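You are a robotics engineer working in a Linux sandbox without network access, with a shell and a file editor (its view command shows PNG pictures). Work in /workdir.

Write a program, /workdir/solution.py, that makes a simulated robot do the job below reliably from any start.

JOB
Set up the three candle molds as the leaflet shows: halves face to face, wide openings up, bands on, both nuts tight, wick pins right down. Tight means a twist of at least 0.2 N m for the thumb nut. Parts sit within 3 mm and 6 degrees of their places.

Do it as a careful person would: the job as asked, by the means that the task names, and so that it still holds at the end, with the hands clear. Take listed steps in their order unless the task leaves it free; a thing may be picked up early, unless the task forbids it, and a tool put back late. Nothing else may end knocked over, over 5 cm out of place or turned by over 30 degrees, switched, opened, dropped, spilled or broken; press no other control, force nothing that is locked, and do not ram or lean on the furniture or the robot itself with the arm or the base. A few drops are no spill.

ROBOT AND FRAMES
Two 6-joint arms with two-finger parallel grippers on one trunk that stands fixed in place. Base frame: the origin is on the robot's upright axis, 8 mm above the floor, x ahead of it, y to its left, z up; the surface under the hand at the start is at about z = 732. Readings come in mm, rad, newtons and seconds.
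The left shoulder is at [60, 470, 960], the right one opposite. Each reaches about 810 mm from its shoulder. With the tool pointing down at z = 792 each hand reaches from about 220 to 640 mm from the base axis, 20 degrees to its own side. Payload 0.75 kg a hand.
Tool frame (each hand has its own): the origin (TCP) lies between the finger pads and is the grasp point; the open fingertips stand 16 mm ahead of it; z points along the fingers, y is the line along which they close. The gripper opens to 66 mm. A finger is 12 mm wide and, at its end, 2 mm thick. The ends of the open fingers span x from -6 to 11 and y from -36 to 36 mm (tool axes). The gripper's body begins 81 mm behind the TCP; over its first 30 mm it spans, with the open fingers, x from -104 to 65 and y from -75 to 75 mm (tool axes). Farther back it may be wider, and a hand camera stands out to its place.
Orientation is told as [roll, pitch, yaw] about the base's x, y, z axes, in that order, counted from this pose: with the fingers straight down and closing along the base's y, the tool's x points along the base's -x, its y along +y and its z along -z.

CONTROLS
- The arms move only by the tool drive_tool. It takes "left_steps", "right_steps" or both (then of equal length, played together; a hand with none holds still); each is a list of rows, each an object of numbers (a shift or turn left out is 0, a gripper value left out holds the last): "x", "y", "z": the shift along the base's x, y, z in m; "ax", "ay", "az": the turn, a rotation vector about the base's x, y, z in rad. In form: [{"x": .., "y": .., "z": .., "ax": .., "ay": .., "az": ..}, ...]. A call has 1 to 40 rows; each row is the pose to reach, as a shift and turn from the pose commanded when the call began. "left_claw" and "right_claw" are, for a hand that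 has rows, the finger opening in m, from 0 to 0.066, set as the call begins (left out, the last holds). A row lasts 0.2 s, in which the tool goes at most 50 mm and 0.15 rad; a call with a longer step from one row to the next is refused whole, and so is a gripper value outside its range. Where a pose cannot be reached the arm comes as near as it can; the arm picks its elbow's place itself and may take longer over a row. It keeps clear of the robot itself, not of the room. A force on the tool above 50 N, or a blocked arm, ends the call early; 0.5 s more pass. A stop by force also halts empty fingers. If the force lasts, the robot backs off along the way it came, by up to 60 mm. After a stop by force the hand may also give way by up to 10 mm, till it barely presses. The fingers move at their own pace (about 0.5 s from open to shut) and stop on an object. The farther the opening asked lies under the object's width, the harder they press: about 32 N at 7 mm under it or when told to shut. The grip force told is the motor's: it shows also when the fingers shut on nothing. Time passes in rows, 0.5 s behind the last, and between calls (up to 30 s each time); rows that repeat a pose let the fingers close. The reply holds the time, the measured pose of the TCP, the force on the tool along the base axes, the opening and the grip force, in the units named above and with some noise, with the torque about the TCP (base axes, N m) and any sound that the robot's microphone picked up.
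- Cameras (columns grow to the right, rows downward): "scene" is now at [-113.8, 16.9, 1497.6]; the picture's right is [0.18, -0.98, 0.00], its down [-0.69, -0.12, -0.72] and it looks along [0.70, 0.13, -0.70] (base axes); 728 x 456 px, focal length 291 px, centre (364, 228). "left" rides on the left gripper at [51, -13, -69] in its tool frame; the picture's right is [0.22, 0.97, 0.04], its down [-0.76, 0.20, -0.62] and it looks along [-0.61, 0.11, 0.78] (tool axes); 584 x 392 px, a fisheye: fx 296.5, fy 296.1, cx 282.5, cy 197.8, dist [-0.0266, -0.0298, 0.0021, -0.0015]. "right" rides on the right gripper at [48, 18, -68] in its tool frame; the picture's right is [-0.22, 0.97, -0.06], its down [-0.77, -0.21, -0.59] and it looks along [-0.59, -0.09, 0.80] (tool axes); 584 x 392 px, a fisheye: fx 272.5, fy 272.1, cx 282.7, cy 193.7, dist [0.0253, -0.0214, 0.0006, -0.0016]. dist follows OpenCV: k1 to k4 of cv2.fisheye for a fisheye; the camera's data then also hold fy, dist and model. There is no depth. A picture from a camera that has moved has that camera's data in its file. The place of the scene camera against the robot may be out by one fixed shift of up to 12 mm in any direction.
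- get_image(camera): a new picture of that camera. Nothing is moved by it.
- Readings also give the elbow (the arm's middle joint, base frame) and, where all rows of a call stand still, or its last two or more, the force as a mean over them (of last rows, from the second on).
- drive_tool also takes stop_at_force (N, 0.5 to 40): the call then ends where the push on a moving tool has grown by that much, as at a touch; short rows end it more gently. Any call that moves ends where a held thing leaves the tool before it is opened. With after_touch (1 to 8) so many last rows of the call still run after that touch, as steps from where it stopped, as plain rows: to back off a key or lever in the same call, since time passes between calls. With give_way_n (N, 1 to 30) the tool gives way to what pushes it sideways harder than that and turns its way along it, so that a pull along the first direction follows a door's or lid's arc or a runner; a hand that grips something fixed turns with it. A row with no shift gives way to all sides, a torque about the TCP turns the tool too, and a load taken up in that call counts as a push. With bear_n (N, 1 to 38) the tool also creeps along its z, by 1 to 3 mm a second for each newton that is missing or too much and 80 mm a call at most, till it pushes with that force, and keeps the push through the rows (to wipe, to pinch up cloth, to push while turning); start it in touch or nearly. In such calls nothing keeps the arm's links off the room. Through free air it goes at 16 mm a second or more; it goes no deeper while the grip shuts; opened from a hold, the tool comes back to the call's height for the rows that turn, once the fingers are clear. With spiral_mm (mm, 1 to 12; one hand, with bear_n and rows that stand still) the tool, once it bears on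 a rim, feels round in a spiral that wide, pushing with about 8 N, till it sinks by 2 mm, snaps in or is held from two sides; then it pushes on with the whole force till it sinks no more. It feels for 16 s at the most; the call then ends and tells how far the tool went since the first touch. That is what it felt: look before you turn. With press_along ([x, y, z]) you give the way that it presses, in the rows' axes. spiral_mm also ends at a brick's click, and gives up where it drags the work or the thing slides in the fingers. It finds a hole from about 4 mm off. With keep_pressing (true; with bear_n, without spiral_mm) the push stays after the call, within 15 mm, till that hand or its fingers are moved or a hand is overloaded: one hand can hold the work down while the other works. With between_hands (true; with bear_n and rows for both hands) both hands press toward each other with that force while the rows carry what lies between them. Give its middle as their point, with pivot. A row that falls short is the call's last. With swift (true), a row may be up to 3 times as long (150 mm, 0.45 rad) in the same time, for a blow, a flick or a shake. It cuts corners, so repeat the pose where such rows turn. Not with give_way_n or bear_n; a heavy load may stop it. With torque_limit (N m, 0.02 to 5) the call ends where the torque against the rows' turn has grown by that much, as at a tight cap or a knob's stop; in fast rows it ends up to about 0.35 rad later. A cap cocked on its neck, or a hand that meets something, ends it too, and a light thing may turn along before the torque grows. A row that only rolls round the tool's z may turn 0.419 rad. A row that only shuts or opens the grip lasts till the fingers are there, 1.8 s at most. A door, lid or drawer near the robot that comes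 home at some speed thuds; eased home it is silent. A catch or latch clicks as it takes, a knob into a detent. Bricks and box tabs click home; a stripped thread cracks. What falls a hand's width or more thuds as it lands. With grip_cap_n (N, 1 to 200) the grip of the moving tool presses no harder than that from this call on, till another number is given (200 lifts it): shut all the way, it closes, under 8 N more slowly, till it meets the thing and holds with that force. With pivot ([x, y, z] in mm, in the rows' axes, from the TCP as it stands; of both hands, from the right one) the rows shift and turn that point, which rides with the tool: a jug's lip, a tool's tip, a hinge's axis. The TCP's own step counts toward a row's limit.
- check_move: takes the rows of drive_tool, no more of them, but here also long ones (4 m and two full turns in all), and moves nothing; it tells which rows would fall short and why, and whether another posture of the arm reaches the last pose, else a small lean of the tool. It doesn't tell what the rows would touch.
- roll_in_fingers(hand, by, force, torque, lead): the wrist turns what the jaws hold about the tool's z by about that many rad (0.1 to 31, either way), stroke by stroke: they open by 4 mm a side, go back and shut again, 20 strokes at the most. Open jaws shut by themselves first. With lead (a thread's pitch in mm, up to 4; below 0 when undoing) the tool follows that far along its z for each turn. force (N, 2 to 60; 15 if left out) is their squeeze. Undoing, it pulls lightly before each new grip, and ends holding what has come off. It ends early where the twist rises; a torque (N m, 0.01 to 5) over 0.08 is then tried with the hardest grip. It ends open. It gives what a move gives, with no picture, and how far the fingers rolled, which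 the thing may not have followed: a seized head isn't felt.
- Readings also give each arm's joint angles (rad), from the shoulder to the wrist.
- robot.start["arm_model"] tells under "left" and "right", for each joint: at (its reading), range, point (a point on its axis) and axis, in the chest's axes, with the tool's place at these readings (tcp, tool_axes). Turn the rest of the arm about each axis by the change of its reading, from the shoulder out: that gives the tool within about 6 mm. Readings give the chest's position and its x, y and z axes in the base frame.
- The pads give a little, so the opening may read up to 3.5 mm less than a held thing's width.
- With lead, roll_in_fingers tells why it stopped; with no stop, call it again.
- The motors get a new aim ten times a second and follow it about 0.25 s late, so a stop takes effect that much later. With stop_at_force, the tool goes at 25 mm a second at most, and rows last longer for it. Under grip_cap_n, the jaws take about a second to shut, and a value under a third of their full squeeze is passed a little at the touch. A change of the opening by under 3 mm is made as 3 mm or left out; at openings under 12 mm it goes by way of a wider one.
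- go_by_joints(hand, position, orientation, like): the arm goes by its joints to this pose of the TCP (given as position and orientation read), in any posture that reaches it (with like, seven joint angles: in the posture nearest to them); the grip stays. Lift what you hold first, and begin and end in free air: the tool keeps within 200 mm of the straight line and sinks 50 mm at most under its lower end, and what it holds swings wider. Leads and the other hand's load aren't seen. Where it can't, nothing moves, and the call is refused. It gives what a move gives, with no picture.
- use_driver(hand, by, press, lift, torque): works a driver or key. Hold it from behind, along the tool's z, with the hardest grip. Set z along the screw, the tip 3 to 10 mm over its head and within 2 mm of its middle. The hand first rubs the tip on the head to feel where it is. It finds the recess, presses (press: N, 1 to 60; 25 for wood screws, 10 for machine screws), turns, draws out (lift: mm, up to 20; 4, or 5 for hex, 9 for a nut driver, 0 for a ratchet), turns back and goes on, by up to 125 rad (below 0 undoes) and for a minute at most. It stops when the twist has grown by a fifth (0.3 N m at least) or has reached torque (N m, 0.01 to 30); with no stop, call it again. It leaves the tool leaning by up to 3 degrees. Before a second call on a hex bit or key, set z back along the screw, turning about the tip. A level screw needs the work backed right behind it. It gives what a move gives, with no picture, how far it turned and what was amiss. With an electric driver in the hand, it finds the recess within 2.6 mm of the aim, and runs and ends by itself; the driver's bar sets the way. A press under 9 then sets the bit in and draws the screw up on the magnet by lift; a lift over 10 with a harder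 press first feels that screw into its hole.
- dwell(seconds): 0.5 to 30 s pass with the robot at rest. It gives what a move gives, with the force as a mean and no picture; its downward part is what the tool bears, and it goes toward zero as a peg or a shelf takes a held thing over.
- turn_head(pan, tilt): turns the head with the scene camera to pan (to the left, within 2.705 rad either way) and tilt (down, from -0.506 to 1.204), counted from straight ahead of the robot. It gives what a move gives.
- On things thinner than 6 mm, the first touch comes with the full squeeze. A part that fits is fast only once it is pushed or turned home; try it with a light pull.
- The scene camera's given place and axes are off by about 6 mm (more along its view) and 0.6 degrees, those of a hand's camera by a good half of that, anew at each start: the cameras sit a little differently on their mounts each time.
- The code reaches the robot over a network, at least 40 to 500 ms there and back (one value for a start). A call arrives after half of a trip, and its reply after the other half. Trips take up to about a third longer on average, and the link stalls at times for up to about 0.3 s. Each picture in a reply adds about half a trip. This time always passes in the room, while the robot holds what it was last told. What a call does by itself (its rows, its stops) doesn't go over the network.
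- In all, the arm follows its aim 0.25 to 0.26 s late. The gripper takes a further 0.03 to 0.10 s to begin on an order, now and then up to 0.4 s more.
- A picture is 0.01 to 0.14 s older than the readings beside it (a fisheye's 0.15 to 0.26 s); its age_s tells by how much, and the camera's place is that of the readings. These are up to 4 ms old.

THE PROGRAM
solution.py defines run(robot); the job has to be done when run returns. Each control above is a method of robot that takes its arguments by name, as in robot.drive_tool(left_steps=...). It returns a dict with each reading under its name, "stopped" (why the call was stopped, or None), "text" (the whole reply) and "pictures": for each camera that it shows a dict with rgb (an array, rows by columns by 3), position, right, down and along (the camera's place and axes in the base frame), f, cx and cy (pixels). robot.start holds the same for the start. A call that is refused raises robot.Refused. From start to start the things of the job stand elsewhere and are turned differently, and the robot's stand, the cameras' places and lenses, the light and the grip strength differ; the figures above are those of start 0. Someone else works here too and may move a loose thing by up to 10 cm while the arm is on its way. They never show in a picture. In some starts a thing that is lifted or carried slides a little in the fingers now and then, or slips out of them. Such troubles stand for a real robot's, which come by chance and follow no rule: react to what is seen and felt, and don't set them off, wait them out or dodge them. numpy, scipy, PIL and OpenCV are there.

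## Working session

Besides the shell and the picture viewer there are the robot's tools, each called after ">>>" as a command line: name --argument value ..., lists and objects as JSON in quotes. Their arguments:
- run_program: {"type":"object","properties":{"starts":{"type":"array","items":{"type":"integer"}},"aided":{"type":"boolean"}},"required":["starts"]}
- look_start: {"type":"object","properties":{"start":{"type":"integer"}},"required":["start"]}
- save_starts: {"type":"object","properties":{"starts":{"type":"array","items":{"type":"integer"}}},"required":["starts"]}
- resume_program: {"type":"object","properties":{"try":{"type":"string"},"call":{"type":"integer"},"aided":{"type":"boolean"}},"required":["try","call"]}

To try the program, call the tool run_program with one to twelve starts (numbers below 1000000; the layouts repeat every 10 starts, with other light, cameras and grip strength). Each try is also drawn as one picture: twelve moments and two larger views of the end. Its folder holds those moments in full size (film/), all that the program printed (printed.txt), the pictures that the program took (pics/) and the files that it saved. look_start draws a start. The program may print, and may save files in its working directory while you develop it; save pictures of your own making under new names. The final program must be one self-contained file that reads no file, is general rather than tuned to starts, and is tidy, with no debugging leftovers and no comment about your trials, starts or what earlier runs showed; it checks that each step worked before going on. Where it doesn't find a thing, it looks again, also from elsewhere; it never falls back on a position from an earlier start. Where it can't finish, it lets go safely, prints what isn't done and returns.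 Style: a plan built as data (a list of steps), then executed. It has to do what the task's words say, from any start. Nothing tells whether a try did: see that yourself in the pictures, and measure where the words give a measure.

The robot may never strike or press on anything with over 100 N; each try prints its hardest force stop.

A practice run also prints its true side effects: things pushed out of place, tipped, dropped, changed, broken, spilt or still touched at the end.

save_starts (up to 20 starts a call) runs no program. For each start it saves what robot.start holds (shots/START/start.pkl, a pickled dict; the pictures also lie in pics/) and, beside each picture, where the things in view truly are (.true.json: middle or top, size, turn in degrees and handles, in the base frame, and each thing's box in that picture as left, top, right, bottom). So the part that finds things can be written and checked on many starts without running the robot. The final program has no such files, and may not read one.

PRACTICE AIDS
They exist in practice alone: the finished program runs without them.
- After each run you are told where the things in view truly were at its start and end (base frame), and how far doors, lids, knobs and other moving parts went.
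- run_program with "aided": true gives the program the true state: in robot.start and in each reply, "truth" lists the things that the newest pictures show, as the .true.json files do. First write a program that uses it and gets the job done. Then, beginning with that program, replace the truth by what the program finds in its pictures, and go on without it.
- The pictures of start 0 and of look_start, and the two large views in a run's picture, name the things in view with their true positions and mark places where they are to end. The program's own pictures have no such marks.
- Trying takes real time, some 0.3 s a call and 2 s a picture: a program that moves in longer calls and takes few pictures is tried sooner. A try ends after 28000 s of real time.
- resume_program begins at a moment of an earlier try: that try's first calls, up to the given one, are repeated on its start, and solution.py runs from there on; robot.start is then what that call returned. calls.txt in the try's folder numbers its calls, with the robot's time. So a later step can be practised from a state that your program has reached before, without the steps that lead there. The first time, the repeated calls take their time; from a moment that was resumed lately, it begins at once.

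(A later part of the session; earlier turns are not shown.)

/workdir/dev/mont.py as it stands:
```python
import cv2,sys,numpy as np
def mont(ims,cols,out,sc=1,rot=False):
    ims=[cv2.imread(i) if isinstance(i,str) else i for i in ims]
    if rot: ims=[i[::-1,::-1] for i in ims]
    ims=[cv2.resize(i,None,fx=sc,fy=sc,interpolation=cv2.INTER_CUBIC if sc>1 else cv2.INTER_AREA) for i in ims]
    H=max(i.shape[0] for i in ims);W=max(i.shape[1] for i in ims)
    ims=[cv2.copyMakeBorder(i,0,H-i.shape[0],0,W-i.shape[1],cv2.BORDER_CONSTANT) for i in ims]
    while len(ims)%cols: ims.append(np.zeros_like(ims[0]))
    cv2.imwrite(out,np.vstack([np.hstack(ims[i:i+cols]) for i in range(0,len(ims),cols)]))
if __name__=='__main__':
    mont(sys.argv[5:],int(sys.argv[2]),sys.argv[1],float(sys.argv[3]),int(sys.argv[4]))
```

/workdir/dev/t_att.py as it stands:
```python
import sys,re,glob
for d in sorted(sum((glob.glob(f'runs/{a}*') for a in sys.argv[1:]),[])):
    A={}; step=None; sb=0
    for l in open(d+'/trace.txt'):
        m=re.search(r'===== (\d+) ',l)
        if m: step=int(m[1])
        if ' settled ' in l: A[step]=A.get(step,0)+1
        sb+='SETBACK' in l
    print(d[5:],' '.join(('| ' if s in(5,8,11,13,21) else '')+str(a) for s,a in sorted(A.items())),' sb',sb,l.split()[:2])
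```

>>> run_program --starts '[70,71,72,73,74,75,76,77,78,79,80,81]' --aided true

```text
start 70: the program ran to its end; ended at 2439 s after 1063 calls; force stops 0; side effects: none; picture: runs/037_start70/film.png
truly, at the start (base frame, mm): mold base middle [582.0, 75.0, 803.0], turned -92.0 degrees; mold half middle [728.0, 307.0, 775.0], turned -81.0 degrees; mold half middle [488.0, 536.0, 775.0], turned 11.0 degrees; mold half middle [490.0, 269.0, 775.0], turned -49.0 degrees; mold half middle [728.0, 394.0, 775.0], turned -105.0 degrees; mold half middle [416.0, 403.0, 775.0], turned -94.0 degrees; mold half middle [429.0, 338.0, 775.0], turned -24.0 degrees; mold band middle [528.0, -135.0, 747.0], turned 62.0 degrees; wick pin middle [608.0, -167.0, 806.0], turned -91.0 degrees; mold band middle [529.0, -225.0, 747.0], turned -69.0 degrees; wick pin middle [631.0, -218.0, 806.0], turned -80.0 degrees; mold band middle [500.0, -392.0, 739.0], turned 105.0 degrees; wick pin middle [640.0, -274.0, 806.0], turned -100.0 degrees; pouring plate middle [440.0, 36.0, 757.0], turned 85.0 degrees; pin bridge middle [372.0, 61.0, 752.0], turned 84.0 degrees; thumb nut middle [424.0, -155.0, 739.0], turned 19.0 degrees
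truly, at the end (base frame, mm): mold base middle [262.0, 20.0, 803.0], turned -89.0 degrees; mold half middle [253.0, -62.0, 783.0], turned 91.0 degrees; mold half middle [250.0, 101.0, 783.0], turned 91.0 degrees; mold half middle [271.0, 102.0, 783.0], turned -89.0 degrees; mold half middle [252.0, 20.0, 783.0], turned 91.0 degrees; mold half middle [275.0, -61.0, 783.0], turned -89.0 degrees; mold half middle [273.0, 20.0, 783.0], turned -89.0 degrees; mold band middle [264.0, -61.0, 810.0], turned -89.0 degrees; wick pin middle [262.0, 102.0, 808.0], turned 34.0 degrees; mold band middle [260.0, 102.0, 810.0], turned -89.0 degrees; wick pin middle [262.0, 19.0, 808.0], turned -30.0 degrees; mold band middle [262.0, 20.0, 810.0], turned 91.0 degrees; wick pin middle [265.0, -63.0, 808.0], turned 125.0 degrees; pouring plate middle [262.0, 19.0, 830.0], turned 91.0 degrees; pin bridge middle [263.0, 19.0, 846.0], turned -89.0 degrees; thumb nut middle [265.0, -110.0, 866.0], turned 135.0 degrees
The molds are set up.

start 71: the program ran to its end; ended at 2591 s after 980 calls; force stops 0; side effects: none; picture: runs/037_start71/film.png
truly, at the start (base frame, mm): mold base middle [636.0, 99.0, 805.0], turned -91.0 degrees; mold half middle [696.0, 346.0, 775.0], turned 50.0 degrees; mold half middle [421.0, 347.0, 775.0], turned -164.0 degrees; mold half middle [440.0, 438.0, 775.0], turned 122.0 degrees; mold half middle [604.0, 500.0, 783.0], turned -88.0 degrees; mold half middle [471.0, 579.0, 775.0], turned 158.0 degrees; mold half middle [722.0, 480.0, 775.0], turned 131.0 degrees; mold band middle [504.0, -142.0, 745.0], turned -165.0 degrees; wick pin middle [604.0, -153.0, 807.0], turned -85.0 degrees; mold band middle [547.0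, -227.0, 745.0], turned 73.0 degrees; wick pin middle [610.0, -213.0, 807.0], turned -85.0 degrees; mold band middle [571.0, -333.0, 744.0], turned -164.0 degrees; wick pin middle [615.0, -273.0, 807.0], turned -85.0 degrees; pouring plate middle [479.0, 130.0, 755.0], turned 70.0 degrees; pin bridge middle [420.0, 158.0, 750.0], turned 63.0 degrees; thumb nut middle [406.0, -108.0, 737.0], turned -180.0 degrees
truly, at the end (base frame, mm): mold base middle [273.0, 16.0, 805.0], turned -93.0 degrees; mold half middle [262.0, 17.0, 783.0], turned 87.0 degrees; mold half middle [289.0, 101.0, 783.0], turned -93.0 degrees; mold half middle [284.0, 15.0, 783.0], turned -93.0 degrees; mold half middle [280.0, -70.0, 783.0], turned -93.0 degrees; mold half middle [266.0, 102.0, 783.0], turned 87.0 degrees; mold half middle [257.0, -68.0, 783.0], turned 87.0 degrees; mold band middle [278.0, 101.0, 812.0], turned -93.0 degrees; wick pin middle [268.0, -70.0, 809.0], turned -65.0 degrees; mold band middle [269.0, -69.0, 811.0], turned -93.0 degrees; wick pin middle [278.0, 101.0, 809.0], turned 42.0 degrees; mold band middle [273.0, 15.0, 811.0], turned -93.0 degrees; wick pin middle [273.0, 16.0, 809.0], turned 70.0 degrees; pouring plate middle [273.0, 15.0, 833.0], turned 87.0 degrees; pin bridge middle [273.0, 15.0, 850.0], turned -93.0 degrees; thumb nut middle [266.0, -120.0, 870.0], turned -133.0 degrees
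The molds are set up.

start 72: the program ran to its end; ended at 2250 s after 1038 calls; force stops 0; side effects: none; picture: runs/037_start72/film.png
truly, at the start (base frame, mm): mold base middle [549.0, -9.0, 814.0], turned -86.0 degrees; mold half middle [262.0, 206.0, 784.0], turned 0.0 degrees; mold half middle [416.0, 225.0, 784.0], turned 128.0 degrees; mold half middle [429.0, 415.0, 784.0], turned -92.0 degrees; mold half middle [719.0, 194.0, 784.0], turned 141.0 degrees; mold half middle [709.0, 273.0, 784.0], turned -76.0 degrees; mold half middle [281.0, 93.0, 784.0], turned -101.0 degrees; mold band middle [523.0, -273.0, 754.0], turned 32.0 degrees; wick pin middle [595.0, -290.0, 817.0], turned -88.0 degrees; mold band middle [526.0, -359.0, 754.0], turned 78.0 degrees; wick pin middle [597.0, -352.0, 817.0], turned -88.0 degrees; mold band middle [495.0, -447.0, 754.0], turned 122.0 degrees; wick pin middle [598.0, -413.0, 817.0], turned -88.0 degrees; pouring plate middle [456.0, 26.0, 764.0], turned 105.0 degrees; pin bridge middle [364.0, -127.0, 757.0], turned -100.0 degrees; thumb nut middle [477.0, -305.0, 754.0], turned 95.0 degrees
truly, at the end (base frame, mm): mold base middle [260.0, 13.0, 814.0], turned -91.0 degrees; mold half middle [270.0, -74.0, 793.0], turned -91.0 degrees; mold half middle [273.0, 100.0, 793.0], turned -91.0 degrees; mold half middle [250.0, 100.0, 793.0], turned 89.0 degrees; mold half middle [247.0, -74.0, 793.0], turned 88.0 degrees; mold half middle [249.0, 13.0, 793.0], turned 89.0 degrees; mold half middle [271.0, 13.0, 793.0], turned -91.0 degrees; mold band middle [259.0, -73.0, 821.0], turned -91.0 degrees; wick pin middle [259.0, -73.0, 819.0], turned 153.0 degrees; mold band middle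 [260.0, 13.0, 821.0], turned -91.0 degrees; wick pin middle [262.0, 102.0, 819.0], turned 72.0 degrees; mold band middle [262.0, 101.0, 821.0], turned 89.0 degrees; wick pin middle [260.0, 14.0, 819.0], turned 17.0 degrees; pouring plate middle [259.0, 13.0, 843.0], turned 89.0 degrees; pin bridge middle [260.0, 14.0, 860.0], turned 89.0 degrees; thumb nut middle [262.0, 151.0, 880.0], turned 53.0 degrees
The molds are set up.

start 73: the program ran to its end; ended at 2218 s after 966 calls; force stops 0; side effects: none; picture: runs/037_start73/film.png
truly, at the start (base frame, mm): mold base middle [568.0, 21.0, 815.0], turned -86.0 degrees; mold half middle [740.0, 288.0, 786.0], turned 16.0 degrees; mold half middle [677.0, 64.0, 786.0], turned 120.0 degrees; mold half middle [460.0, 380.0, 786.0], turned 176.0 degrees; mold half middle [712.0, 343.0, 786.0], turned -170.0 degrees; mold half middle [575.0, 493.0, 786.0], turned 16.0 degrees; mold half middle [430.0, 272.0, 786.0], turned -21.0 degrees; mold band middle [517.0, -232.0, 755.0], turned 42.0 degrees; wick pin middle [590.0, -243.0, 818.0], turned -83.0 degrees; mold band middle [515.0, -309.0, 755.0], turned -158.0 degrees; wick pin middle [598.0, -304.0, 818.0], turned -83.0 degrees; mold band middle [487.0, -425.0, 753.0], turned -168.0 degrees; wick pin middle [606.0, -364.0, 818.0], turned -83.0 degrees; pouring plate middle [490.0, -15.0, 765.0], turned -82.0 degrees; pin bridge middle [327.0, 113.0, 753.0], turned 80.0 degrees; thumb nut middle [481.0, -257.0, 755.0], turned 124.0 degrees
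truly, at the end (base frame, mm): mold base middle [269.0, 14.0, 815.0], turned -91.0 degrees; mold half middle [258.0, 14.0, 794.0], turned 89.0 degrees; mold half middle [256.0, -72.0, 794.0], turned 90.0 degrees; mold half middle [281.0, 100.0, 794.0], turned -91.0 degrees; mold half middle [258.0, 100.0, 794.0], turned 89.0 degrees; mold half middle [280.0, 14.0, 794.0], turned -91.0 degrees; mold half middle [279.0, -73.0, 794.0], turned -90.0 degrees; mold band middle [267.0, -72.0, 822.0], turned -90.0 degrees; wick pin middle [268.0, -73.0, 820.0], turned -22.0 degrees; mold band middle [269.0, 15.0, 822.0], turned -90.0 degrees; wick pin middle [270.0, 14.0, 820.0], turned 74.0 degrees; mold band middle [269.0, 101.0, 822.0], turned 89.0 degrees; wick pin middle [271.0, 100.0, 820.0], turned 85.0 degrees; pouring plate middle [269.0, 13.0, 843.0], turned -91.0 degrees; pin bridge middle [269.0, 13.0, 861.0], turned -91.0 degrees; thumb nut middle [267.0, -123.0, 881.0], turned -74.0 degrees
The molds are set up.

start 74: the program ran to its end; ended at 2418 s after 1030 calls; force stops 0; side effects: none; picture: runs/037_start74/film.png
truly, at the start (base frame, mm): mold base middle [533.0, 200.0, 810.0], turned -84.0 degrees; mold half middle [330.0, 487.0, 781.0], turned -77.0 degrees; mold half middle [635.0, 493.0, 781.0], turned -51.0 degrees; mold half middle [432.0, 429.0, 789.0], turned -100.0 degrees; mold half middle [308.0, 334.0, 781.0], turned -77.0 degrees; mold half middle [663.0, 616.0, 781.0], turned -116.0 degrees; mold half middle [591.0, 268.0, 781.0], turned 100.0 degrees; mold band middle [556.0, -18.0, 751.0], turned -133.0 degrees; wick pin middle [607.0, -23.0, 813.0], turned -86.0 degrees; mold band middle [532.0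, -82.0, 751.0], turned 164.0 degrees; wick pin middle [611.0, -83.0, 813.0], turned -86.0 degrees; mold band middle [612.0, -276.0, 743.0], turned 31.0 degrees; wick pin middle [615.0, -142.0, 813.0], turned -86.0 degrees; pouring plate middle [417.0, 182.0, 761.0], turned -105.0 degrees; pin bridge middle [296.0, 60.0, 749.0], turned -71.0 degrees; thumb nut middle [409.0, -32.0, 743.0], turned -7.0 degrees
truly, at the end (base frame, mm): mold base middle [264.0, 16.0, 810.0], turned -91.0 degrees; mold half middle [254.0, 101.0, 789.0], turned 89.0 degrees; mold half middle [253.0, 17.0, 789.0], turned 89.0 degrees; mold half middle [274.0, -68.0, 789.0], turned -91.0 degrees; mold half middle [252.0, -68.0, 789.0], turned 89.0 degrees; mold band middle [263.0, -67.0, 817.0], turned -91.0 degrees; wick pin middle [263.0, -68.0, 815.0], turned -108.0 degrees; mold band middle [265.0, 17.0, 817.0], turned 89.0 degrees; wick pin middle [265.0, 102.0, 815.0], turned -55.0 degrees; mold band middle [266.0, 100.0, 817.0], turned 89.0 degrees; wick pin middle [265.0, 17.0, 815.0], turned 2.0 degrees; pouring plate middle [264.0, 16.0, 837.0], turned -91.0 degrees; pin bridge middle [264.0, 16.0, 854.0], turned 89.0 degrees; thumb nut middle [261.0, -118.0, 874.0], turned 155.0 degrees; thumb nut middle [266.0, 151.0, 874.0], turned -19.0 degrees; mold holder middle [482.0, 496.0, 747.0], turned -100.0 degrees
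The molds are set up.

start 75: the program ran to its end; ended at 3394 s after 1329 calls; force stops 0; side effects: none; picture: runs/037_start75/film.png
truly, at the start (base frame, mm): mold base middle [546.0, 67.0, 805.0], turned -93.0 degrees; mold half middle [325.0, 392.0, 778.0], turned -158.0 degrees; mold half middle [449.0, 591.0, 778.0], turned -2.0 degrees; mold half middle [359.0, 243.0, 778.0], turned -175.0 degrees; mold half middle [566.0, 446.0, 785.0], turned -61.0 degrees; mold half middle [639.0, 79.0, 778.0], turned -146.0 degrees; mold half middle [433.0, 278.0, 778.0], turned 176.0 degrees; mold band middle [538.0, -162.0, 749.0], turned 104.0 degrees; wick pin middle [590.0, -187.0, 807.0], turned -94.0 degrees; mold band middle [534.0, -257.0, 749.0], turned 76.0 degrees; wick pin middle [585.0, -243.0, 807.0], turned -94.0 degrees; mold band middle [577.0, -358.0, 747.0], turned 112.0 degrees; wick pin middle [581.0, -299.0, 807.0], turned -94.0 degrees; pouring plate middle [462.0, 56.0, 761.0], turned -91.0 degrees; pin bridge middle [317.0, 20.0, 748.0], turned -85.0 degrees; thumb nut middle [427.0, -181.0, 742.0], turned -109.0 degrees
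truly, at the end (base frame, mm): mold base middle [283.0, 16.0, 805.0], turned -98.0 degrees; mold half middle [283.0, 96.0, 785.0], turned 82.0 degrees; mold half middle [283.0, -64.0, 785.0], turned -98.0 degrees; mold half middle [273.0, 18.0, 785.0], turned 82.0 degrees; mold half middle [293.0, 15.0, 785.0], turned -98.0 degrees; mold half middle [262.0, -61.0, 785.0], turned 82.0 degrees; mold half middle [303.0, 94.0, 785.0], turned -98.0 degrees; mold band middle [272.0, -62.0, 811.0], turned 82.0 degrees; wick pin middle [272.0, -61.0, 809.0], turned -143.0 degrees; mold band middle [283.0, 16.0, 811.0], turned 82.0 degrees; wick pin middle [283.0, 18.0, 809.0], turned -40.0 degrees; mold band middle [293.0, 95.0, 811.0], turned 83.0 degrees; wick pin middle [294.0, 96.0, 809.0], turned 69.0 degrees; pouring plate middle [282.0, 16.0, 831.0], turned -98.0 degrees; pin bridge middle [283.0, 17.0, 847.0], turned 82.0 degrees; thumb nut middle [299.0, 142.0, 865.0], turned 142.0 degrees
The molds are set up.

start 76: the program ran to its end; ended at 2218 s after 945 calls; force stops 0; side effects: none; picture: runs/037_start76/film.png
truly, at the start (base frame, mm): mold base middle [579.0, 121.0, 824.0], turned -104.0 degrees; mold half middle [455.0, 451.0, 795.0], turned -137.0 degrees; mold half middle [421.0, 292.0, 795.0], turned -24.0 degrees; mold half middle [519.0, -278.0, 803.0], turned -95.0 degrees; mold half middle [418.0, 542.0, 795.0], turned 173.0 degrees; mold half middle [683.0, 165.0, 795.0], turned 31.0 degrees; mold half middle [762.0, 317.0, 795.0], turned -13.0 degrees; mold band middle [564.0, 494.0, 765.0], turned -76.0 degrees; wick pin middle [628.0, 486.0, 827.0], turned -83.0 degrees; mold band middle [583.0, 392.0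, 765.0], turned -100.0 degrees; wick pin middle [635.0, 426.0, 827.0], turned -83.0 degrees; mold band middle [521.0, -383.0, 757.0], turned -110.0 degrees; wick pin middle [642.0, 366.0, 827.0], turned -83.0 degrees; pouring plate middle [451.0, 104.0, 775.0], turned 106.0 degrees; pin bridge middle [349.0, 27.0, 767.0], turned -98.0 degrees; thumb nut middle [453.0, -172.0, 757.0], turned -177.0 degrees
truly, at the end (base frame, mm): mold base middle [265.0, 14.0, 824.0], turned -92.0 degrees; mold half middle [274.0, -72.0, 803.0], turned -92.0 degrees; mold half middle [256.0, 101.0, 803.0], turned 88.0 degrees; mold half middle [254.0, 15.0, 803.0], turned 88.0 degrees; mold half middle [252.0, -71.0, 803.0], turned 88.0 degrees; mold band middle [265.0, 14.0, 831.0], turned 89.0 degrees; wick pin middle [263.0, -72.0, 829.0], turned -121.0 degrees; mold band middle [263.0, -72.0, 831.0], turned 89.0 degrees; wick pin middle [265.0, 14.0, 829.0], turned -12.0 degrees; mold band middle [268.0, 101.0, 831.0], turned 88.0 degrees; wick pin middle [269.0, 101.0, 829.0], turned 171.0 degrees; pouring plate middle [265.0, 14.0, 852.0], turned 88.0 degrees; pin bridge middle [265.0, 15.0, 870.0], turned 88.0 degrees; thumb nut middle [261.0, -121.0, 890.0], turned -164.0 degrees; thumb nut middle [268.0, 150.0, 890.0], turned 10.0 degrees; fittings board middle [575.0, 420.0, 775.0], turned -83.0 degrees
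The molds are set up.

start 77: the program ran to its end; ended at 2210 s after 992 calls; force stops 0; side effects: none; picture: runs/037_start77/film.png
truly, at the start (base frame, mm): mold base middle [592.0, 153.0, 827.0], turned -101.0 degrees; mold half middle [703.0, 459.0, 796.0], turned 76.0 degrees; mold half middle [341.0, 423.0, 796.0], turned -3.0 degrees; mold half middle [295.0, 128.0, 796.0], turned -135.0 degrees; mold half middle [634.0, 543.0, 804.0], turned -94.0 degrees; mold half middle [780.0, 437.0, 796.0], turned 80.0 degrees; mold half middle [432.0, 398.0, 796.0], turned 142.0 degrees; mold band middle [532.0, -97.0, 763.0], turned 43.0 degrees; wick pin middle [612.0, -89.0, 830.0], turned -75.0 degrees; mold band middle [558.0, -170.0, 763.0], turned 94.0 degrees; wick pin middle [628.0, -151.0, 830.0], turned -75.0 degrees; mold band middle [525.0, -319.0, 760.0], turned 20.0 degrees; wick pin middle [645.0, -213.0, 830.0], turned -75.0 degrees; pouring plate middle [472.0, 160.0, 773.0], turned 92.0 degrees; pin bridge middle [400.0, 128.0, 768.0], turned 100.0 degrees; thumb nut middle [484.0, -149.0, 763.0], turned 142.0 degrees
truly, at the end (base frame, mm): mold base middle [256.0, 17.0, 827.0], turned -92.0 degrees; mold half middle [268.0, 16.0, 804.0], turned -92.0 degrees; mold half middle [264.0, -75.0, 804.0], turned -92.0 degrees; mold half middle [272.0, 108.0, 804.0], turned -92.0 degrees; mold half middle [244.0, 17.0, 804.0], turned 88.0 degrees; mold half middle [241.0, -74.0, 804.0], turned 88.0 degrees; mold half middle [248.0, 109.0, 804.0], turned 88.0 degrees; mold band middle [256.0, 16.0, 834.0], turned -92.0 degrees; wick pin middle [251.0, -74.0, 832.0], turned -140.0 degrees; mold band middle [252.0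, -74.0, 834.0], turned 88.0 degrees; wick pin middle [257.0, 18.0, 832.0], turned 10.0 degrees; mold band middle [260.0, 109.0, 834.0], turned 88.0 degrees; wick pin middle [260.0, 109.0, 832.0], turned 38.0 degrees; pouring plate middle [257.0, 16.0, 857.0], turned 88.0 degrees; pin bridge middle [256.0, 17.0, 875.0], turned -92.0 degrees; thumb nut middle [250.0, -128.0, 896.0], turned 84.0 degrees
The molds are set up.

start 78: the program ran to its end; ended at 2551 s after 1102 calls; force stops 0; side effects: none; picture: runs/037_start78/film.png
truly, at the start (base frame, mm): mold base middle [635.0, 86.0, 822.0], turned 90.0 degrees; mold half middle [613.0, 574.0, 792.0], turned 164.0 degrees; mold half middle [768.0, 416.0, 792.0], turned -89.0 degrees; mold half middle [414.0, 198.0, 792.0], turned -94.0 degrees; mold half middle [681.0, 377.0, 792.0], turned -103.0 degrees; mold half middle [411.0, 309.0, 792.0], turned -110.0 degrees; mold half middle [401.0, 373.0, 792.0], turned 167.0 degrees; mold band middle [575.0, -164.0, 761.0], turned 147.0 degrees; wick pin middle [672.0, -176.0, 825.0], turned -91.0 degrees; mold band middle [610.0, -258.0, 761.0], turned 95.0 degrees; wick pin middle [672.0, -238.0, 825.0], turned -91.0 degrees; mold band middle [561.0, -346.0, 761.0], turned 94.0 degrees; wick pin middle [671.0, -300.0, 825.0], turned -91.0 degrees; pouring plate middle [485.0, 82.0, 771.0], turned -83.0 degrees; pin bridge middle [364.0, -50.0, 759.0], turned -86.0 degrees; thumb nut middle [550.0, -216.0, 761.0], turned -112.0 degrees
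truly, at the end (base frame, mm): mold base middle [269.0, 15.0, 822.0], turned 90.0 degrees; mold half middle [281.0, 16.0, 800.0], turned -90.0 degrees; mold half middle [258.0, -73.0, 800.0], turned 90.0 degrees; mold half middle [280.0, 103.0, 800.0], turned -90.0 degrees; mold half middle [257.0, 15.0, 800.0], turned 90.0 degrees; mold half middle [281.0, -73.0, 800.0], turned -90.0 degrees; mold half middle [257.0, 103.0, 800.0], turned 90.0 degrees; mold band middle [269.0, 16.0, 829.0], turned -90.0 degrees; wick pin middle [270.0, -73.0, 827.0], turned -81.0 degrees; mold band middle [269.0, -72.0, 829.0], turned -90.0 degrees; wick pin middle [270.0, 16.0, 827.0], turned -75.0 degrees; mold band middle [269.0, 103.0, 829.0], turned 90.0 degrees; wick pin middle [268.0, 104.0, 827.0], turned -7.0 degrees; pouring plate middle [269.0, 15.0, 851.0], turned 90.0 degrees; pin bridge middle [269.0, 16.0, 868.0], turned 90.0 degrees; thumb nut middle [268.0, 155.0, 889.0], turned -1.0 degrees
The molds are set up.

start 79: the program ran to its end; ended at 2475 s after 1108 calls; force stops 0; side effects: none; picture: runs/037_start79/film.png
truly, at the start (base frame, mm): mold base middle [578.0, 53.0, 816.0], turned -91.0 degrees; mold half middle [791.0, 422.0, 788.0], turned -16.0 degrees; mold half middle [365.0, 325.0, 788.0], turned 56.0 degrees; mold half middle [438.0, 277.0, 788.0], turned -133.0 degrees; mold half middle [776.0, 251.0, 788.0], turned -57.0 degrees; mold half middle [669.0, 67.0, 788.0], turned 64.0 degrees; mold half middle [325.0, 171.0, 788.0], turned -139.0 degrees; mold band middle [476.0, -219.0, 758.0], turned -62.0 degrees; wick pin middle [585.0, -227.0, 819.0], turned -81.0 degrees; mold band middle [534.0, -296.0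, 758.0], turned -167.0 degrees; wick pin middle [594.0, -286.0, 819.0], turned -81.0 degrees; mold band middle [533.0, -414.0, 756.0], turned 126.0 degrees; wick pin middle [603.0, -345.0, 819.0], turned -81.0 degrees; pouring plate middle [482.0, 22.0, 768.0], turned -86.0 degrees; pin bridge middle [392.0, 42.0, 763.0], turned 98.0 degrees; thumb nut middle [311.0, -101.0, 750.0], turned 0.0 degrees
truly, at the end (base frame, mm): mold base middle [256.0, 15.0, 816.0], turned -90.0 degrees; mold half middle [246.0, 99.0, 795.0], turned 90.0 degrees; mold half middle [268.0, -69.0, 795.0], turned -90.0 degrees; mold half middle [268.0, 15.0, 795.0], turned -90.0 degrees; mold half middle [246.0, -69.0, 795.0], turned 90.0 degrees; mold half middle [245.0, 15.0, 795.0], turned 90.0 degrees; mold half middle [268.0, 99.0, 795.0], turned -90.0 degrees; mold band middle [258.0, 99.0, 823.0], turned 90.0 degrees; wick pin middle [256.0, -68.0, 821.0], turned -27.0 degrees; mold band middle [257.0, -69.0, 823.0], turned 90.0 degrees; wick pin middle [256.0, 100.0, 821.0], turned 50.0 degrees; mold band middle [257.0, 16.0, 823.0], turned -90.0 degrees; wick pin middle [256.0, 15.0, 821.0], turned 3.0 degrees; pouring plate middle [257.0, 14.0, 844.0], turned -90.0 degrees; pin bridge middle [256.0, 16.0, 861.0], turned -90.0 degrees; thumb nut middle [256.0, -119.0, 880.0], turned -162.0 degrees
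The molds are set up.

start 80: the program ran to its end; ended at 2791 s after 1097 calls; force stops 0; side effects: none; picture: runs/037_start80/film.png
truly, at the start (base frame, mm): mold base middle [582.0, 75.0, 803.0], turned -92.0 degrees; mold half middle [728.0, 307.0, 775.0], turned -81.0 degrees; mold half middle [488.0, 536.0, 775.0], turned 11.0 degrees; mold half middle [490.0, 269.0, 775.0], turned -49.0 degrees; mold half middle [728.0, 394.0, 775.0], turned -105.0 degrees; mold half middle [416.0, 403.0, 775.0], turned -94.0 degrees; mold half middle [429.0, 338.0, 775.0], turned -24.0 degrees; mold band middle [528.0, -135.0, 747.0], turned 62.0 degrees; wick pin middle [608.0, -167.0, 806.0], turned -91.0 degrees; mold band middle [529.0, -225.0, 747.0], turned -69.0 degrees; wick pin middle [631.0, -218.0, 806.0], turned -80.0 degrees; mold band middle [500.0, -392.0, 739.0], turned 105.0 degrees; wick pin middle [640.0, -274.0, 806.0], turned -100.0 degrees; pouring plate middle [440.0, 36.0, 757.0], turned 85.0 degrees; pin bridge middle [372.0, 61.0, 752.0], turned 84.0 degrees; thumb nut middle [424.0, -155.0, 739.0], turned 19.0 degrees
truly, at the end (base frame, mm): mold base middle [260.0, 17.0, 803.0], turned -89.0 degrees; mold half middle [251.0, -65.0, 783.0], turned 91.0 degrees; mold half middle [247.0, 98.0, 783.0], turned 91.0 degrees; mold half middle [269.0, 99.0, 783.0], turned -89.0 degrees; mold half middle [249.0, 17.0, 783.0], turned 91.0 degrees; mold half middle [272.0, -64.0, 783.0], turned -89.0 degrees; mold half middle [270.0, 17.0, 783.0], turned -89.0 degrees; mold band middle [259.0, 16.0, 810.0], turned -89.0 degrees; wick pin middle [262.0, -64.0, 808.0], turned -149.0 degrees; mold band middle [258.0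, 99.0, 810.0], turned -89.0 degrees; wick pin middle [258.0, 98.0, 808.0], turned 57.0 degrees; mold band middle [262.0, -64.0, 810.0], turned -89.0 degrees; wick pin middle [260.0, 17.0, 808.0], turned -54.0 degrees; pouring plate middle [260.0, 17.0, 830.0], turned 91.0 degrees; pin bridge middle [260.0, 16.0, 846.0], turned -89.0 degrees; thumb nut middle [257.0, 146.0, 866.0], turned -58.0 degrees
The molds are set up.

start 81: the program ran to its end; ended at 2425 s after 1090 calls; force stops 0; side effects: none; picture: runs/037_start81/film.png
truly, at the start (base frame, mm): mold base middle [636.0, 99.0, 805.0], turned -91.0 degrees; mold half middle [696.0, 346.0, 775.0], turned 50.0 degrees; mold half middle [421.0, 347.0, 775.0], turned -164.0 degrees; mold half middle [440.0, 438.0, 775.0], turned 122.0 degrees; mold half middle [604.0, 499.0, 783.0], turned -88.0 degrees; mold half middle [471.0, 579.0, 775.0], turned 158.0 degrees; mold half middle [722.0, 479.0, 775.0], turned 131.0 degrees; mold band middle [504.0, -142.0, 745.0], turned -165.0 degrees; wick pin middle [604.0, -153.0, 807.0], turned -85.0 degrees; mold band middle [547.0, -227.0, 745.0], turned 73.0 degrees; wick pin middle [609.0, -213.0, 807.0], turned -85.0 degrees; mold band middle [571.0, -333.0, 744.0], turned -164.0 degrees; wick pin middle [615.0, -273.0, 807.0], turned -85.0 degrees; pouring plate middle [479.0, 130.0, 755.0], turned 70.0 degrees; pin bridge middle [420.0, 158.0, 750.0], turned 63.0 degrees; thumb nut middle [406.0, -108.0, 737.0], turned -180.0 degrees
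truly, at the end (base frame, mm): mold base middle [270.0, 11.0, 805.0], turned -93.0 degrees; mold half middle [259.0, 12.0, 783.0], turned 87.0 degrees; mold half middle [285.0, 96.0, 783.0], turned -93.0 degrees; mold half middle [263.0, 97.0, 783.0], turned 87.0 degrees; mold half middle [281.0, 11.0, 783.0], turned -93.0 degrees; mold half middle [277.0, -74.0, 783.0], turned -93.0 degrees; mold half middle [255.0, -73.0, 783.0], turned 87.0 degrees; mold band middle [270.0, 11.0, 811.0], turned -93.0 degrees; wick pin middle [265.0, -75.0, 809.0], turned -61.0 degrees; mold band middle [266.0, -74.0, 811.0], turned 86.0 degrees; wick pin middle [270.0, 12.0, 809.0], turned -61.0 degrees; mold band middle [274.0, 97.0, 812.0], turned -92.0 degrees; wick pin middle [273.0, 96.0, 809.0], turned 39.0 degrees; pouring plate middle [270.0, 11.0, 833.0], turned -93.0 degrees; pin bridge middle [270.0, 11.0, 850.0], turned -93.0 degrees; thumb nut middle [276.0, 147.0, 870.0], turned 176.0 degrees
The molds are set up.
```

```bash
cd /workdir; python3 dev/t_att.py 037; grep -H "SETBACK\|TEXT\|route merit" runs/037_*/trace.txt | grep -v "held thing left" | cut -c10-190
```

```text
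037_start70 1 1 1 | 1 1 1 | 1 1 1 | 1 1 | 1 1 | 1 1 3  sb 1 ['1063', '2439s']
037_start71 1 1 1 | 1 1 2 | 1 1 1 | 1 1 | 1 1 | 1 3 1  sb 1 ['980', '2591s']
037_start72 4 1 1 | 2 1 1 | 1 2 1 | 1 7 | 1 1 | 1 1 1  sb 0 ['1038', '2250s']
037_start73 1 1 2 | 1 2 1 | 1 1 1 | 2 1 | 1 2 | 1 1 2  sb 1 ['966', '2218s']
037_start74 1 1 1 | 1 1 1 | 1 1 1 | 1 1 | 1 2 | 1 1 3  sb 0 ['1030', '2418s']
037_start75 1 1 1 | 1 1 3 | 1 1 1 | 1 23 | 1 16 | 2 1 1  sb 6 ['1329', '3394s']
037_start76 1 1 1 | 1 1 1 | 1 1 1 | 1 1 | 1 1 | 1 1 1  sb 1 ['945', '2218s']
037_start77 1 1 6 | 1 1 1 | 1 1 1 | 1 2 | 1 4 | 1 1 1  sb 1 ['992', '2210s']
037_start78 1 1 1 | 1 1 1 | 1 1 1 | 1 3 | 2 4 | 1 3 1  sb 2 ['1102', '2551s']
037_start79 1 1 1 | 1 1 1 | 1 1 1 | 1 2 | 1 2 | 8 2 1  sb 1 ['1108', '2475s']
037_start80 1 1 1 | 1 1 1 | 5 1 1 | 1 2 | 1 3 | 1 1 1  sb 1 ['1097', '2790s']
037_start81 1 1 1 | 1 1 1 | 1 1 1 | 1 1 | 1 1 | 7 1 1  sb 1 ['1090', '2425s']
start70/trace.txt:414 1118s SETBACK the nut isn't where it was
start73/trace.txt:834 1890s SETBACK the pin isn't where it was
start75/trace.txt:535 1464s SETBACK the bridge doesn't go in
start75/trace.txt:877 2279s SETBACK the nut doesn't go in
start75/trace.txt:1160 2884s SETBACK the pin isn't where it was
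start75/trace.txt:1220 3055s SETBACK the pin isn't where it was
start75/trace.txt:1270 3206s SETBACK the pin isn't where it was
start75/trace.txt:1282 3255s SETBACK the pin isn't where it was
start76/trace.txt:228 655s SETBACK something is in the fingers' way
start77/trace.txt:474 1178s SETBACK the nut has slipped out
start78/trace.txt:126 396s SETBACK the half has slipped out
start78/trace.txt:965 2209s SETBACK the pin isn't where it was
start79/trace.txt:906 2015s SETBACK the pin isn't where it was
start80/trace.txt:353 1046s TEXT heard: thud
start80/trace.txt:1048 2649s SETBACK something is in the fingers' way
start81/trace.txt:319 833s SETBACK the band has slipped out
```

```bash
cd /workdir; awk '$1>=415 && $1<=600' runs/037_start75/trace.txt | cut -c1-150 | sed -n '/===== 12/,/===== 13/p' | head -135
```

```text
541 1478s ===== 12 set the pin bridge on the plate cpu 185
541 1478s ===== holding cpu 185
542 1478s   look right *bridge:0.77/0
543 1478s   look right *bridge:0.79/0
547 1495s   look right *bridge:0.80/0
547 1495s   doubt 2.36 [-0.9 0.3] at [-0.8 -0.6 53.7 -0.8 0.1 54.8]
549 1502s   look left plate:0.19/6 *bridge:0.50/1 base:0.36/1 half:0.57/10 half:0.52/14 band:0.54/31
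549 1502s   doubt 2.03 [-0.9 0.4] at [-0.5 -5.3 52.9 -0.6 1.3 54.1]
552 1514s   look left plate:0.20/3 *bridge:0.53/1 base:0.66/38 half:0.53/3 band:0.74/30
552 1514s   doubt 1.98 [-0.9 0.4] at [-2.3 -5.8 53.0 -2.5 3.0 54.3]
555 1523s   settled [-0.2 -0.3 43.7 -0.2 0.3 43.5] attempt 1
556 1526s   sink [-1.2 -0.4 41.0 -1.2 0.3 38.3]
559 1530s   settled [0.2 0.4 42.1 0.2 0.4 42.8] attempt 2
560 1532s   sink [-3.3 1.7 41.2 -3.3 1.0 38.4]
562 1533s   look right *bridge:0.83/1
562 1533s   doubt 1.66 [-0.9 0.4] at [-1.2 0.8 43.0 -1.2 -1.1 46.6]
564 1541s   look left plate:0.79/93 *bridge:0.48/1 base:0.60/2 band:0.53/16 band:0.43/0
564 1541s   doubt 1.60 [-0.9 0.4] at [-1.6 0.1 42.8 -1.6 -0.6 46.8]
567 1555s   look left plate:0.79/94 *bridge:0.48/0 base:0.67/3 band:0.56/15 band:0.42/0
567 1555s   doubt 1.57 [-0.9 0.4] at [-1.6 -0.5 43.0 -1.7 -0.1 46.9]
572 1569s   settled [0.7 0.9 41.8 0.7 -0.4 43.1] attempt 3
573 1571s   sink [-1.8 1.4 41.1 -1.8 0.0 38.1]
576 1575s   settled [-0.4 0.3 44.1 -0.4 -0.1 44.4] attempt 4
577 1577s   sink [-2.8 0.5 41.6 -2.8 0.6 37.7]
579 1578s   look right *bridge:0.82/1
579 1578s   doubt 1.70 [-0.9 0.4] at [-0.1 -0.1 43.0 -0.1 -0.3 48.6]
581 1586s   look left plate:0.82/99 *bridge:0.47/1 base:0.65/1 half:0.51/2 band:0.25/8 band:0.37/1
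581 1586s   doubt 1.68 [-0.9 0.4] at [-0.1 0.1 43.2 -0.2 0.1 48.8]
584 1600s   look left plate:0.82/101 *bridge:0.47/1 base:0.57/3 band:0.44/1
584 1600s   doubt 1.67 [-0.9 0.4] at [0.3 -1.8 43.2 0.2 0.3 48.7]
586 1610s   settled [0.1 -0.4 44.0 0.1 0.0 44.0] attempt 5
587 1612s   sink [-2.3 1.6 41.8 -2.3 0.7 38.3]
589 1615s   settled [-0.1 0.7 43.7 -0.1 0.7 44.0] attempt 6
590 1617s   sink [-3.1 1.7 41.7 -3.1 0.2 38.3]
592 1619s   look right *bridge:0.82/0
592 1619s   doubt 1.64 [-0.9 0.4] at [-1.3 1.6 42.2 -1.4 0.5 47.0]
594 1626s   look left plate:0.81/80 *bridge:0.47/2 base:0.55/15 band:0.41/0
594 1626s   doubt 1.64 [-0.9 0.4] at [-1.2 1.2 42.3 -1.2 0.4 47.0]
597 1640s   look left plate:0.80/80 *bridge:0.48/2 base:0.71/1 band:0.41/0
597 1640s   doubt 1.63 [-0.9 0.4] at [-1.1 0.9 42.4 -1.2 0.7 47.1]
```

```bash
cd /workdir; sed -n '/===== 12/,/===== 13/p' runs/037_start75/trace.txt | cut -c1-150 | awk '$1<=541 || $1>=620' | grep -v "settled\|doubt" | cut -d' ' -f1,3- | awk 'NR<=24 || NR>=38'
```

```text
402 ===== 12 set the pin bridge on the plate cpu 156
404   look right *bridge:0.99/0 base:0.77/1 half:0.49/1
404   turns bridge 0.99 by 0 lead 0.28 up 1.00
404 pick bridge [464.0 -430.7 745.3] right rating 1.00 lean 0.00 width 14.97 camera above
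406   look right *bridge:0.95/9
409   width 14.50 of 14.97
410 ===== holding cpu 159
411   look right *bridge:0.82/0
414   look right *bridge:0.74/0
415   look right *bridge:0.76/0
417   look left *bridge:0.40/2 base:0.87/1
420   look left *bridge:0.39/2 base:0.90/0
424   sink [-0.3 1.7 36.5 -0.3 2.2 37.0]
428   sink [-0.2 -0.3 39.8 -0.2 -0.4 38.2]
430   look right *bridge:0.77/0
431   look right *bridge:0.75/0
433   look left *bridge:0.53/2 base:0.92/0 band:0.03/0
436   look left *bridge:0.51/1 base:0.91/0 band:0.04/0
440   settle miss 3.53 attempt 2 [-0.7 -0.9 -0.8 1.7 2.5 0.7]
442   sink [-0.2 0.6 38.6 -0.2 -0.5 38.4]
446   sink [0.7 0.1 36.1 0.7 -0.6 35.6]
447   sink [0.4 0.4 33.9 0.4 -0.7 33.7]
449   look right *bridge:0.76/1
450   look right *bridge:0.73/0
487   sink [-1.7 2.4 30.1 -1.7 1.5 25.0]
489   look right *bridge:0.75/3
490   look right *bridge:0.72/0
492   look left base:0.31/6 plate:0.23/5 *bridge:0.82/1 band:0.02/0 half:0.07/1
495   look left base:0.43/6 plate:0.27/2 *bridge:0.84/1
497   settle miss 5.61 attempt 0 [1.3 2.2 -3.1 -2.5 2.2 -0.0]
501   sink [-0.9 0.5 37.5 -0.9 -0.3 37.0]
507   sink [-0.3 -2.9 34.4 -0.3 -0.8 34.9]
508   sink [-1.1 -1.5 25.8 -1.1 -0.5 25.6]
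509   sink [-1.5 -1.1 19.7 -1.5 -0.3 18.6]
510   sink [-3.6 -0.5 19.0 -3.6 0.3 15.3]
512   look right *bridge:0.80/21
513   look right *bridge:0.83/1
515   look left base:0.31/4 plate:0.15/11 *bridge:0.89/1 band:0.02/3 band:0.11/1 band:0.51/3 half:0.11/1 half:0.40/8
518   look left *bridge:0.75/2 base:0.48/3 plate:0.15/1 half:0.41/7 half:0.46/1 nut:0.06/3 band:0.06/1 half:0.52/33
524   sink [1.3 -1.2 35.1 1.3 -0.9 35.6]
525   sink [0.4 -1.0 32.1 0.4 -0.6 31.8]
526   sink [0.2 -1.0 24.3 0.2 -0.7 23.3]
527   sink [-0.8 -1.3 17.5 -0.8 -0.6 16.1]
528   sink [-3.7 -0.4 18.8 -3.7 0.2 13.8]
534   sink [-0.4 0.1 37.2 -0.4 -0.1 36.6]
535 SETBACK the bridge doesn't go in
537   look right *bridge:0.73/12
538   look right *bridge:0.78/1
541   look left *base:0.58/4 plate:0.14/3 nut:0.53/0 band:0.15/1 nut:0.16/0
541 ===== 12 set the pin bridge on the plate cpu 185
541 ===== holding cpu 185
622   sink [-1.2 0.3 37.0 -1.2 -0.6 34.4]
623   sink [-1.0 0.4 35.7 -1.0 -0.7 33.2]
625   look right *bridge:0.83/0
627   look left *bridge:0.49/3 base:0.79/3
630   look left *bridge:0.46/2 base:0.81/2 band:0.53/1
636   sink [0.8 0.8 34.0 0.8 -0.4 34.6]
637   sink [0.8 0.8 21.5 0.8 -0.3 22.8]
638   sink [0.4 0.6 11.6 0.4 -0.4 11.9]
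639   sink [0.3 0.4 3.0 0.3 -0.2 2.7]
640   sink [-0.7 0.5 1.6 -0.8 0.2 0.2]
641   home [-1.1 0.8 1.5 -1.1 0.3 0.2]
644   look right *bridge:0.96/2
644   sits bridge [-0.7 1.6 0.1 -0.7 -0.2 0.0] [-2.6 0.0 -0.4]
644 ===== 13 set the left nut on its stud cpu 205
```

```bash
cd /workdir; awk '$1>=450 && $1<=490' runs/037_start75/trace.txt | cut -c1-150 | cut -d' ' -f1,3-; cd runs/037_start75 && python3 ../../dev/mont.py /workdir/v/a.png 2 0.8 0 o0415.jpg o0417.jpg o0433.jpg o0492.jpg
```

```text
450   look right *bridge:0.73/0
450   doubt 2.32 [-1.0 0.1] at [5.7 0.1 43.4 5.7 0.3 45.8]
452   look left *bridge:0.45/34 base:0.70/1
452   doubt 2.31 [-1.0 0.1] at [5.6 0.2 44.0 5.5 0.6 45.9]
455   look left *bridge:0.46/44 base:0.68/1
455   doubt 2.30 [-1.0 0.1] at [5.6 0.1 44.2 5.6 0.7 45.9]
460   settled [0.1 0.2 42.9 0.0 -0.8 42.8] attempt 5
461   sink [-1.1 -0.2 39.6 -1.2 0.1 37.1]
464   settled [-1.1 -0.1 44.1 -1.1 -0.3 43.6] attempt 6
465   sink [-1.8 0.0 39.3 -1.8 -0.2 37.4]
467   look right *bridge:0.69/0
468   look right *bridge:0.79/1
468   doubt 2.20 [-1.0 0.1] at [-4.1 -2.0 39.5 -4.3 1.2 47.7]
470   look left *bridge:0.50/1 base:0.91/0
470   doubt 2.19 [-1.0 0.1] at [-4.1 -1.9 39.7 -4.2 1.1 47.8]
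473   look left *bridge:0.52/1 base:0.89/0
473   doubt 2.19 [-1.0 0.1] at [-4.2 -1.8 39.8 -4.3 1.0 47.9]
476   settled [1.0 -0.4 43.7 1.0 -0.5 43.2] attempt 7
477   sink [0.2 0.6 35.8 0.2 0.4 34.7]
478   sink [0.4 3.1 31.1 0.4 1.9 29.3]
479   sink [0.5 3.3 30.5 0.5 2.1 27.7]
484   settled [1.0 0.5 42.9 1.0 0.4 44.0] attempt 8
485   sink [0.2 0.6 32.6 0.2 0.5 33.0]
486   sink [0.2 1.8 28.2 0.2 1.1 27.1]
487   sink [-1.7 2.4 30.1 -1.7 1.5 25.0]
489   look right *bridge:0.75/3
490   look right *bridge:0.72/0
490   doubt 2.52 [-1.0 0.3] at [3.4 -0.1 40.4 3.2 -3.8 31.1]
```

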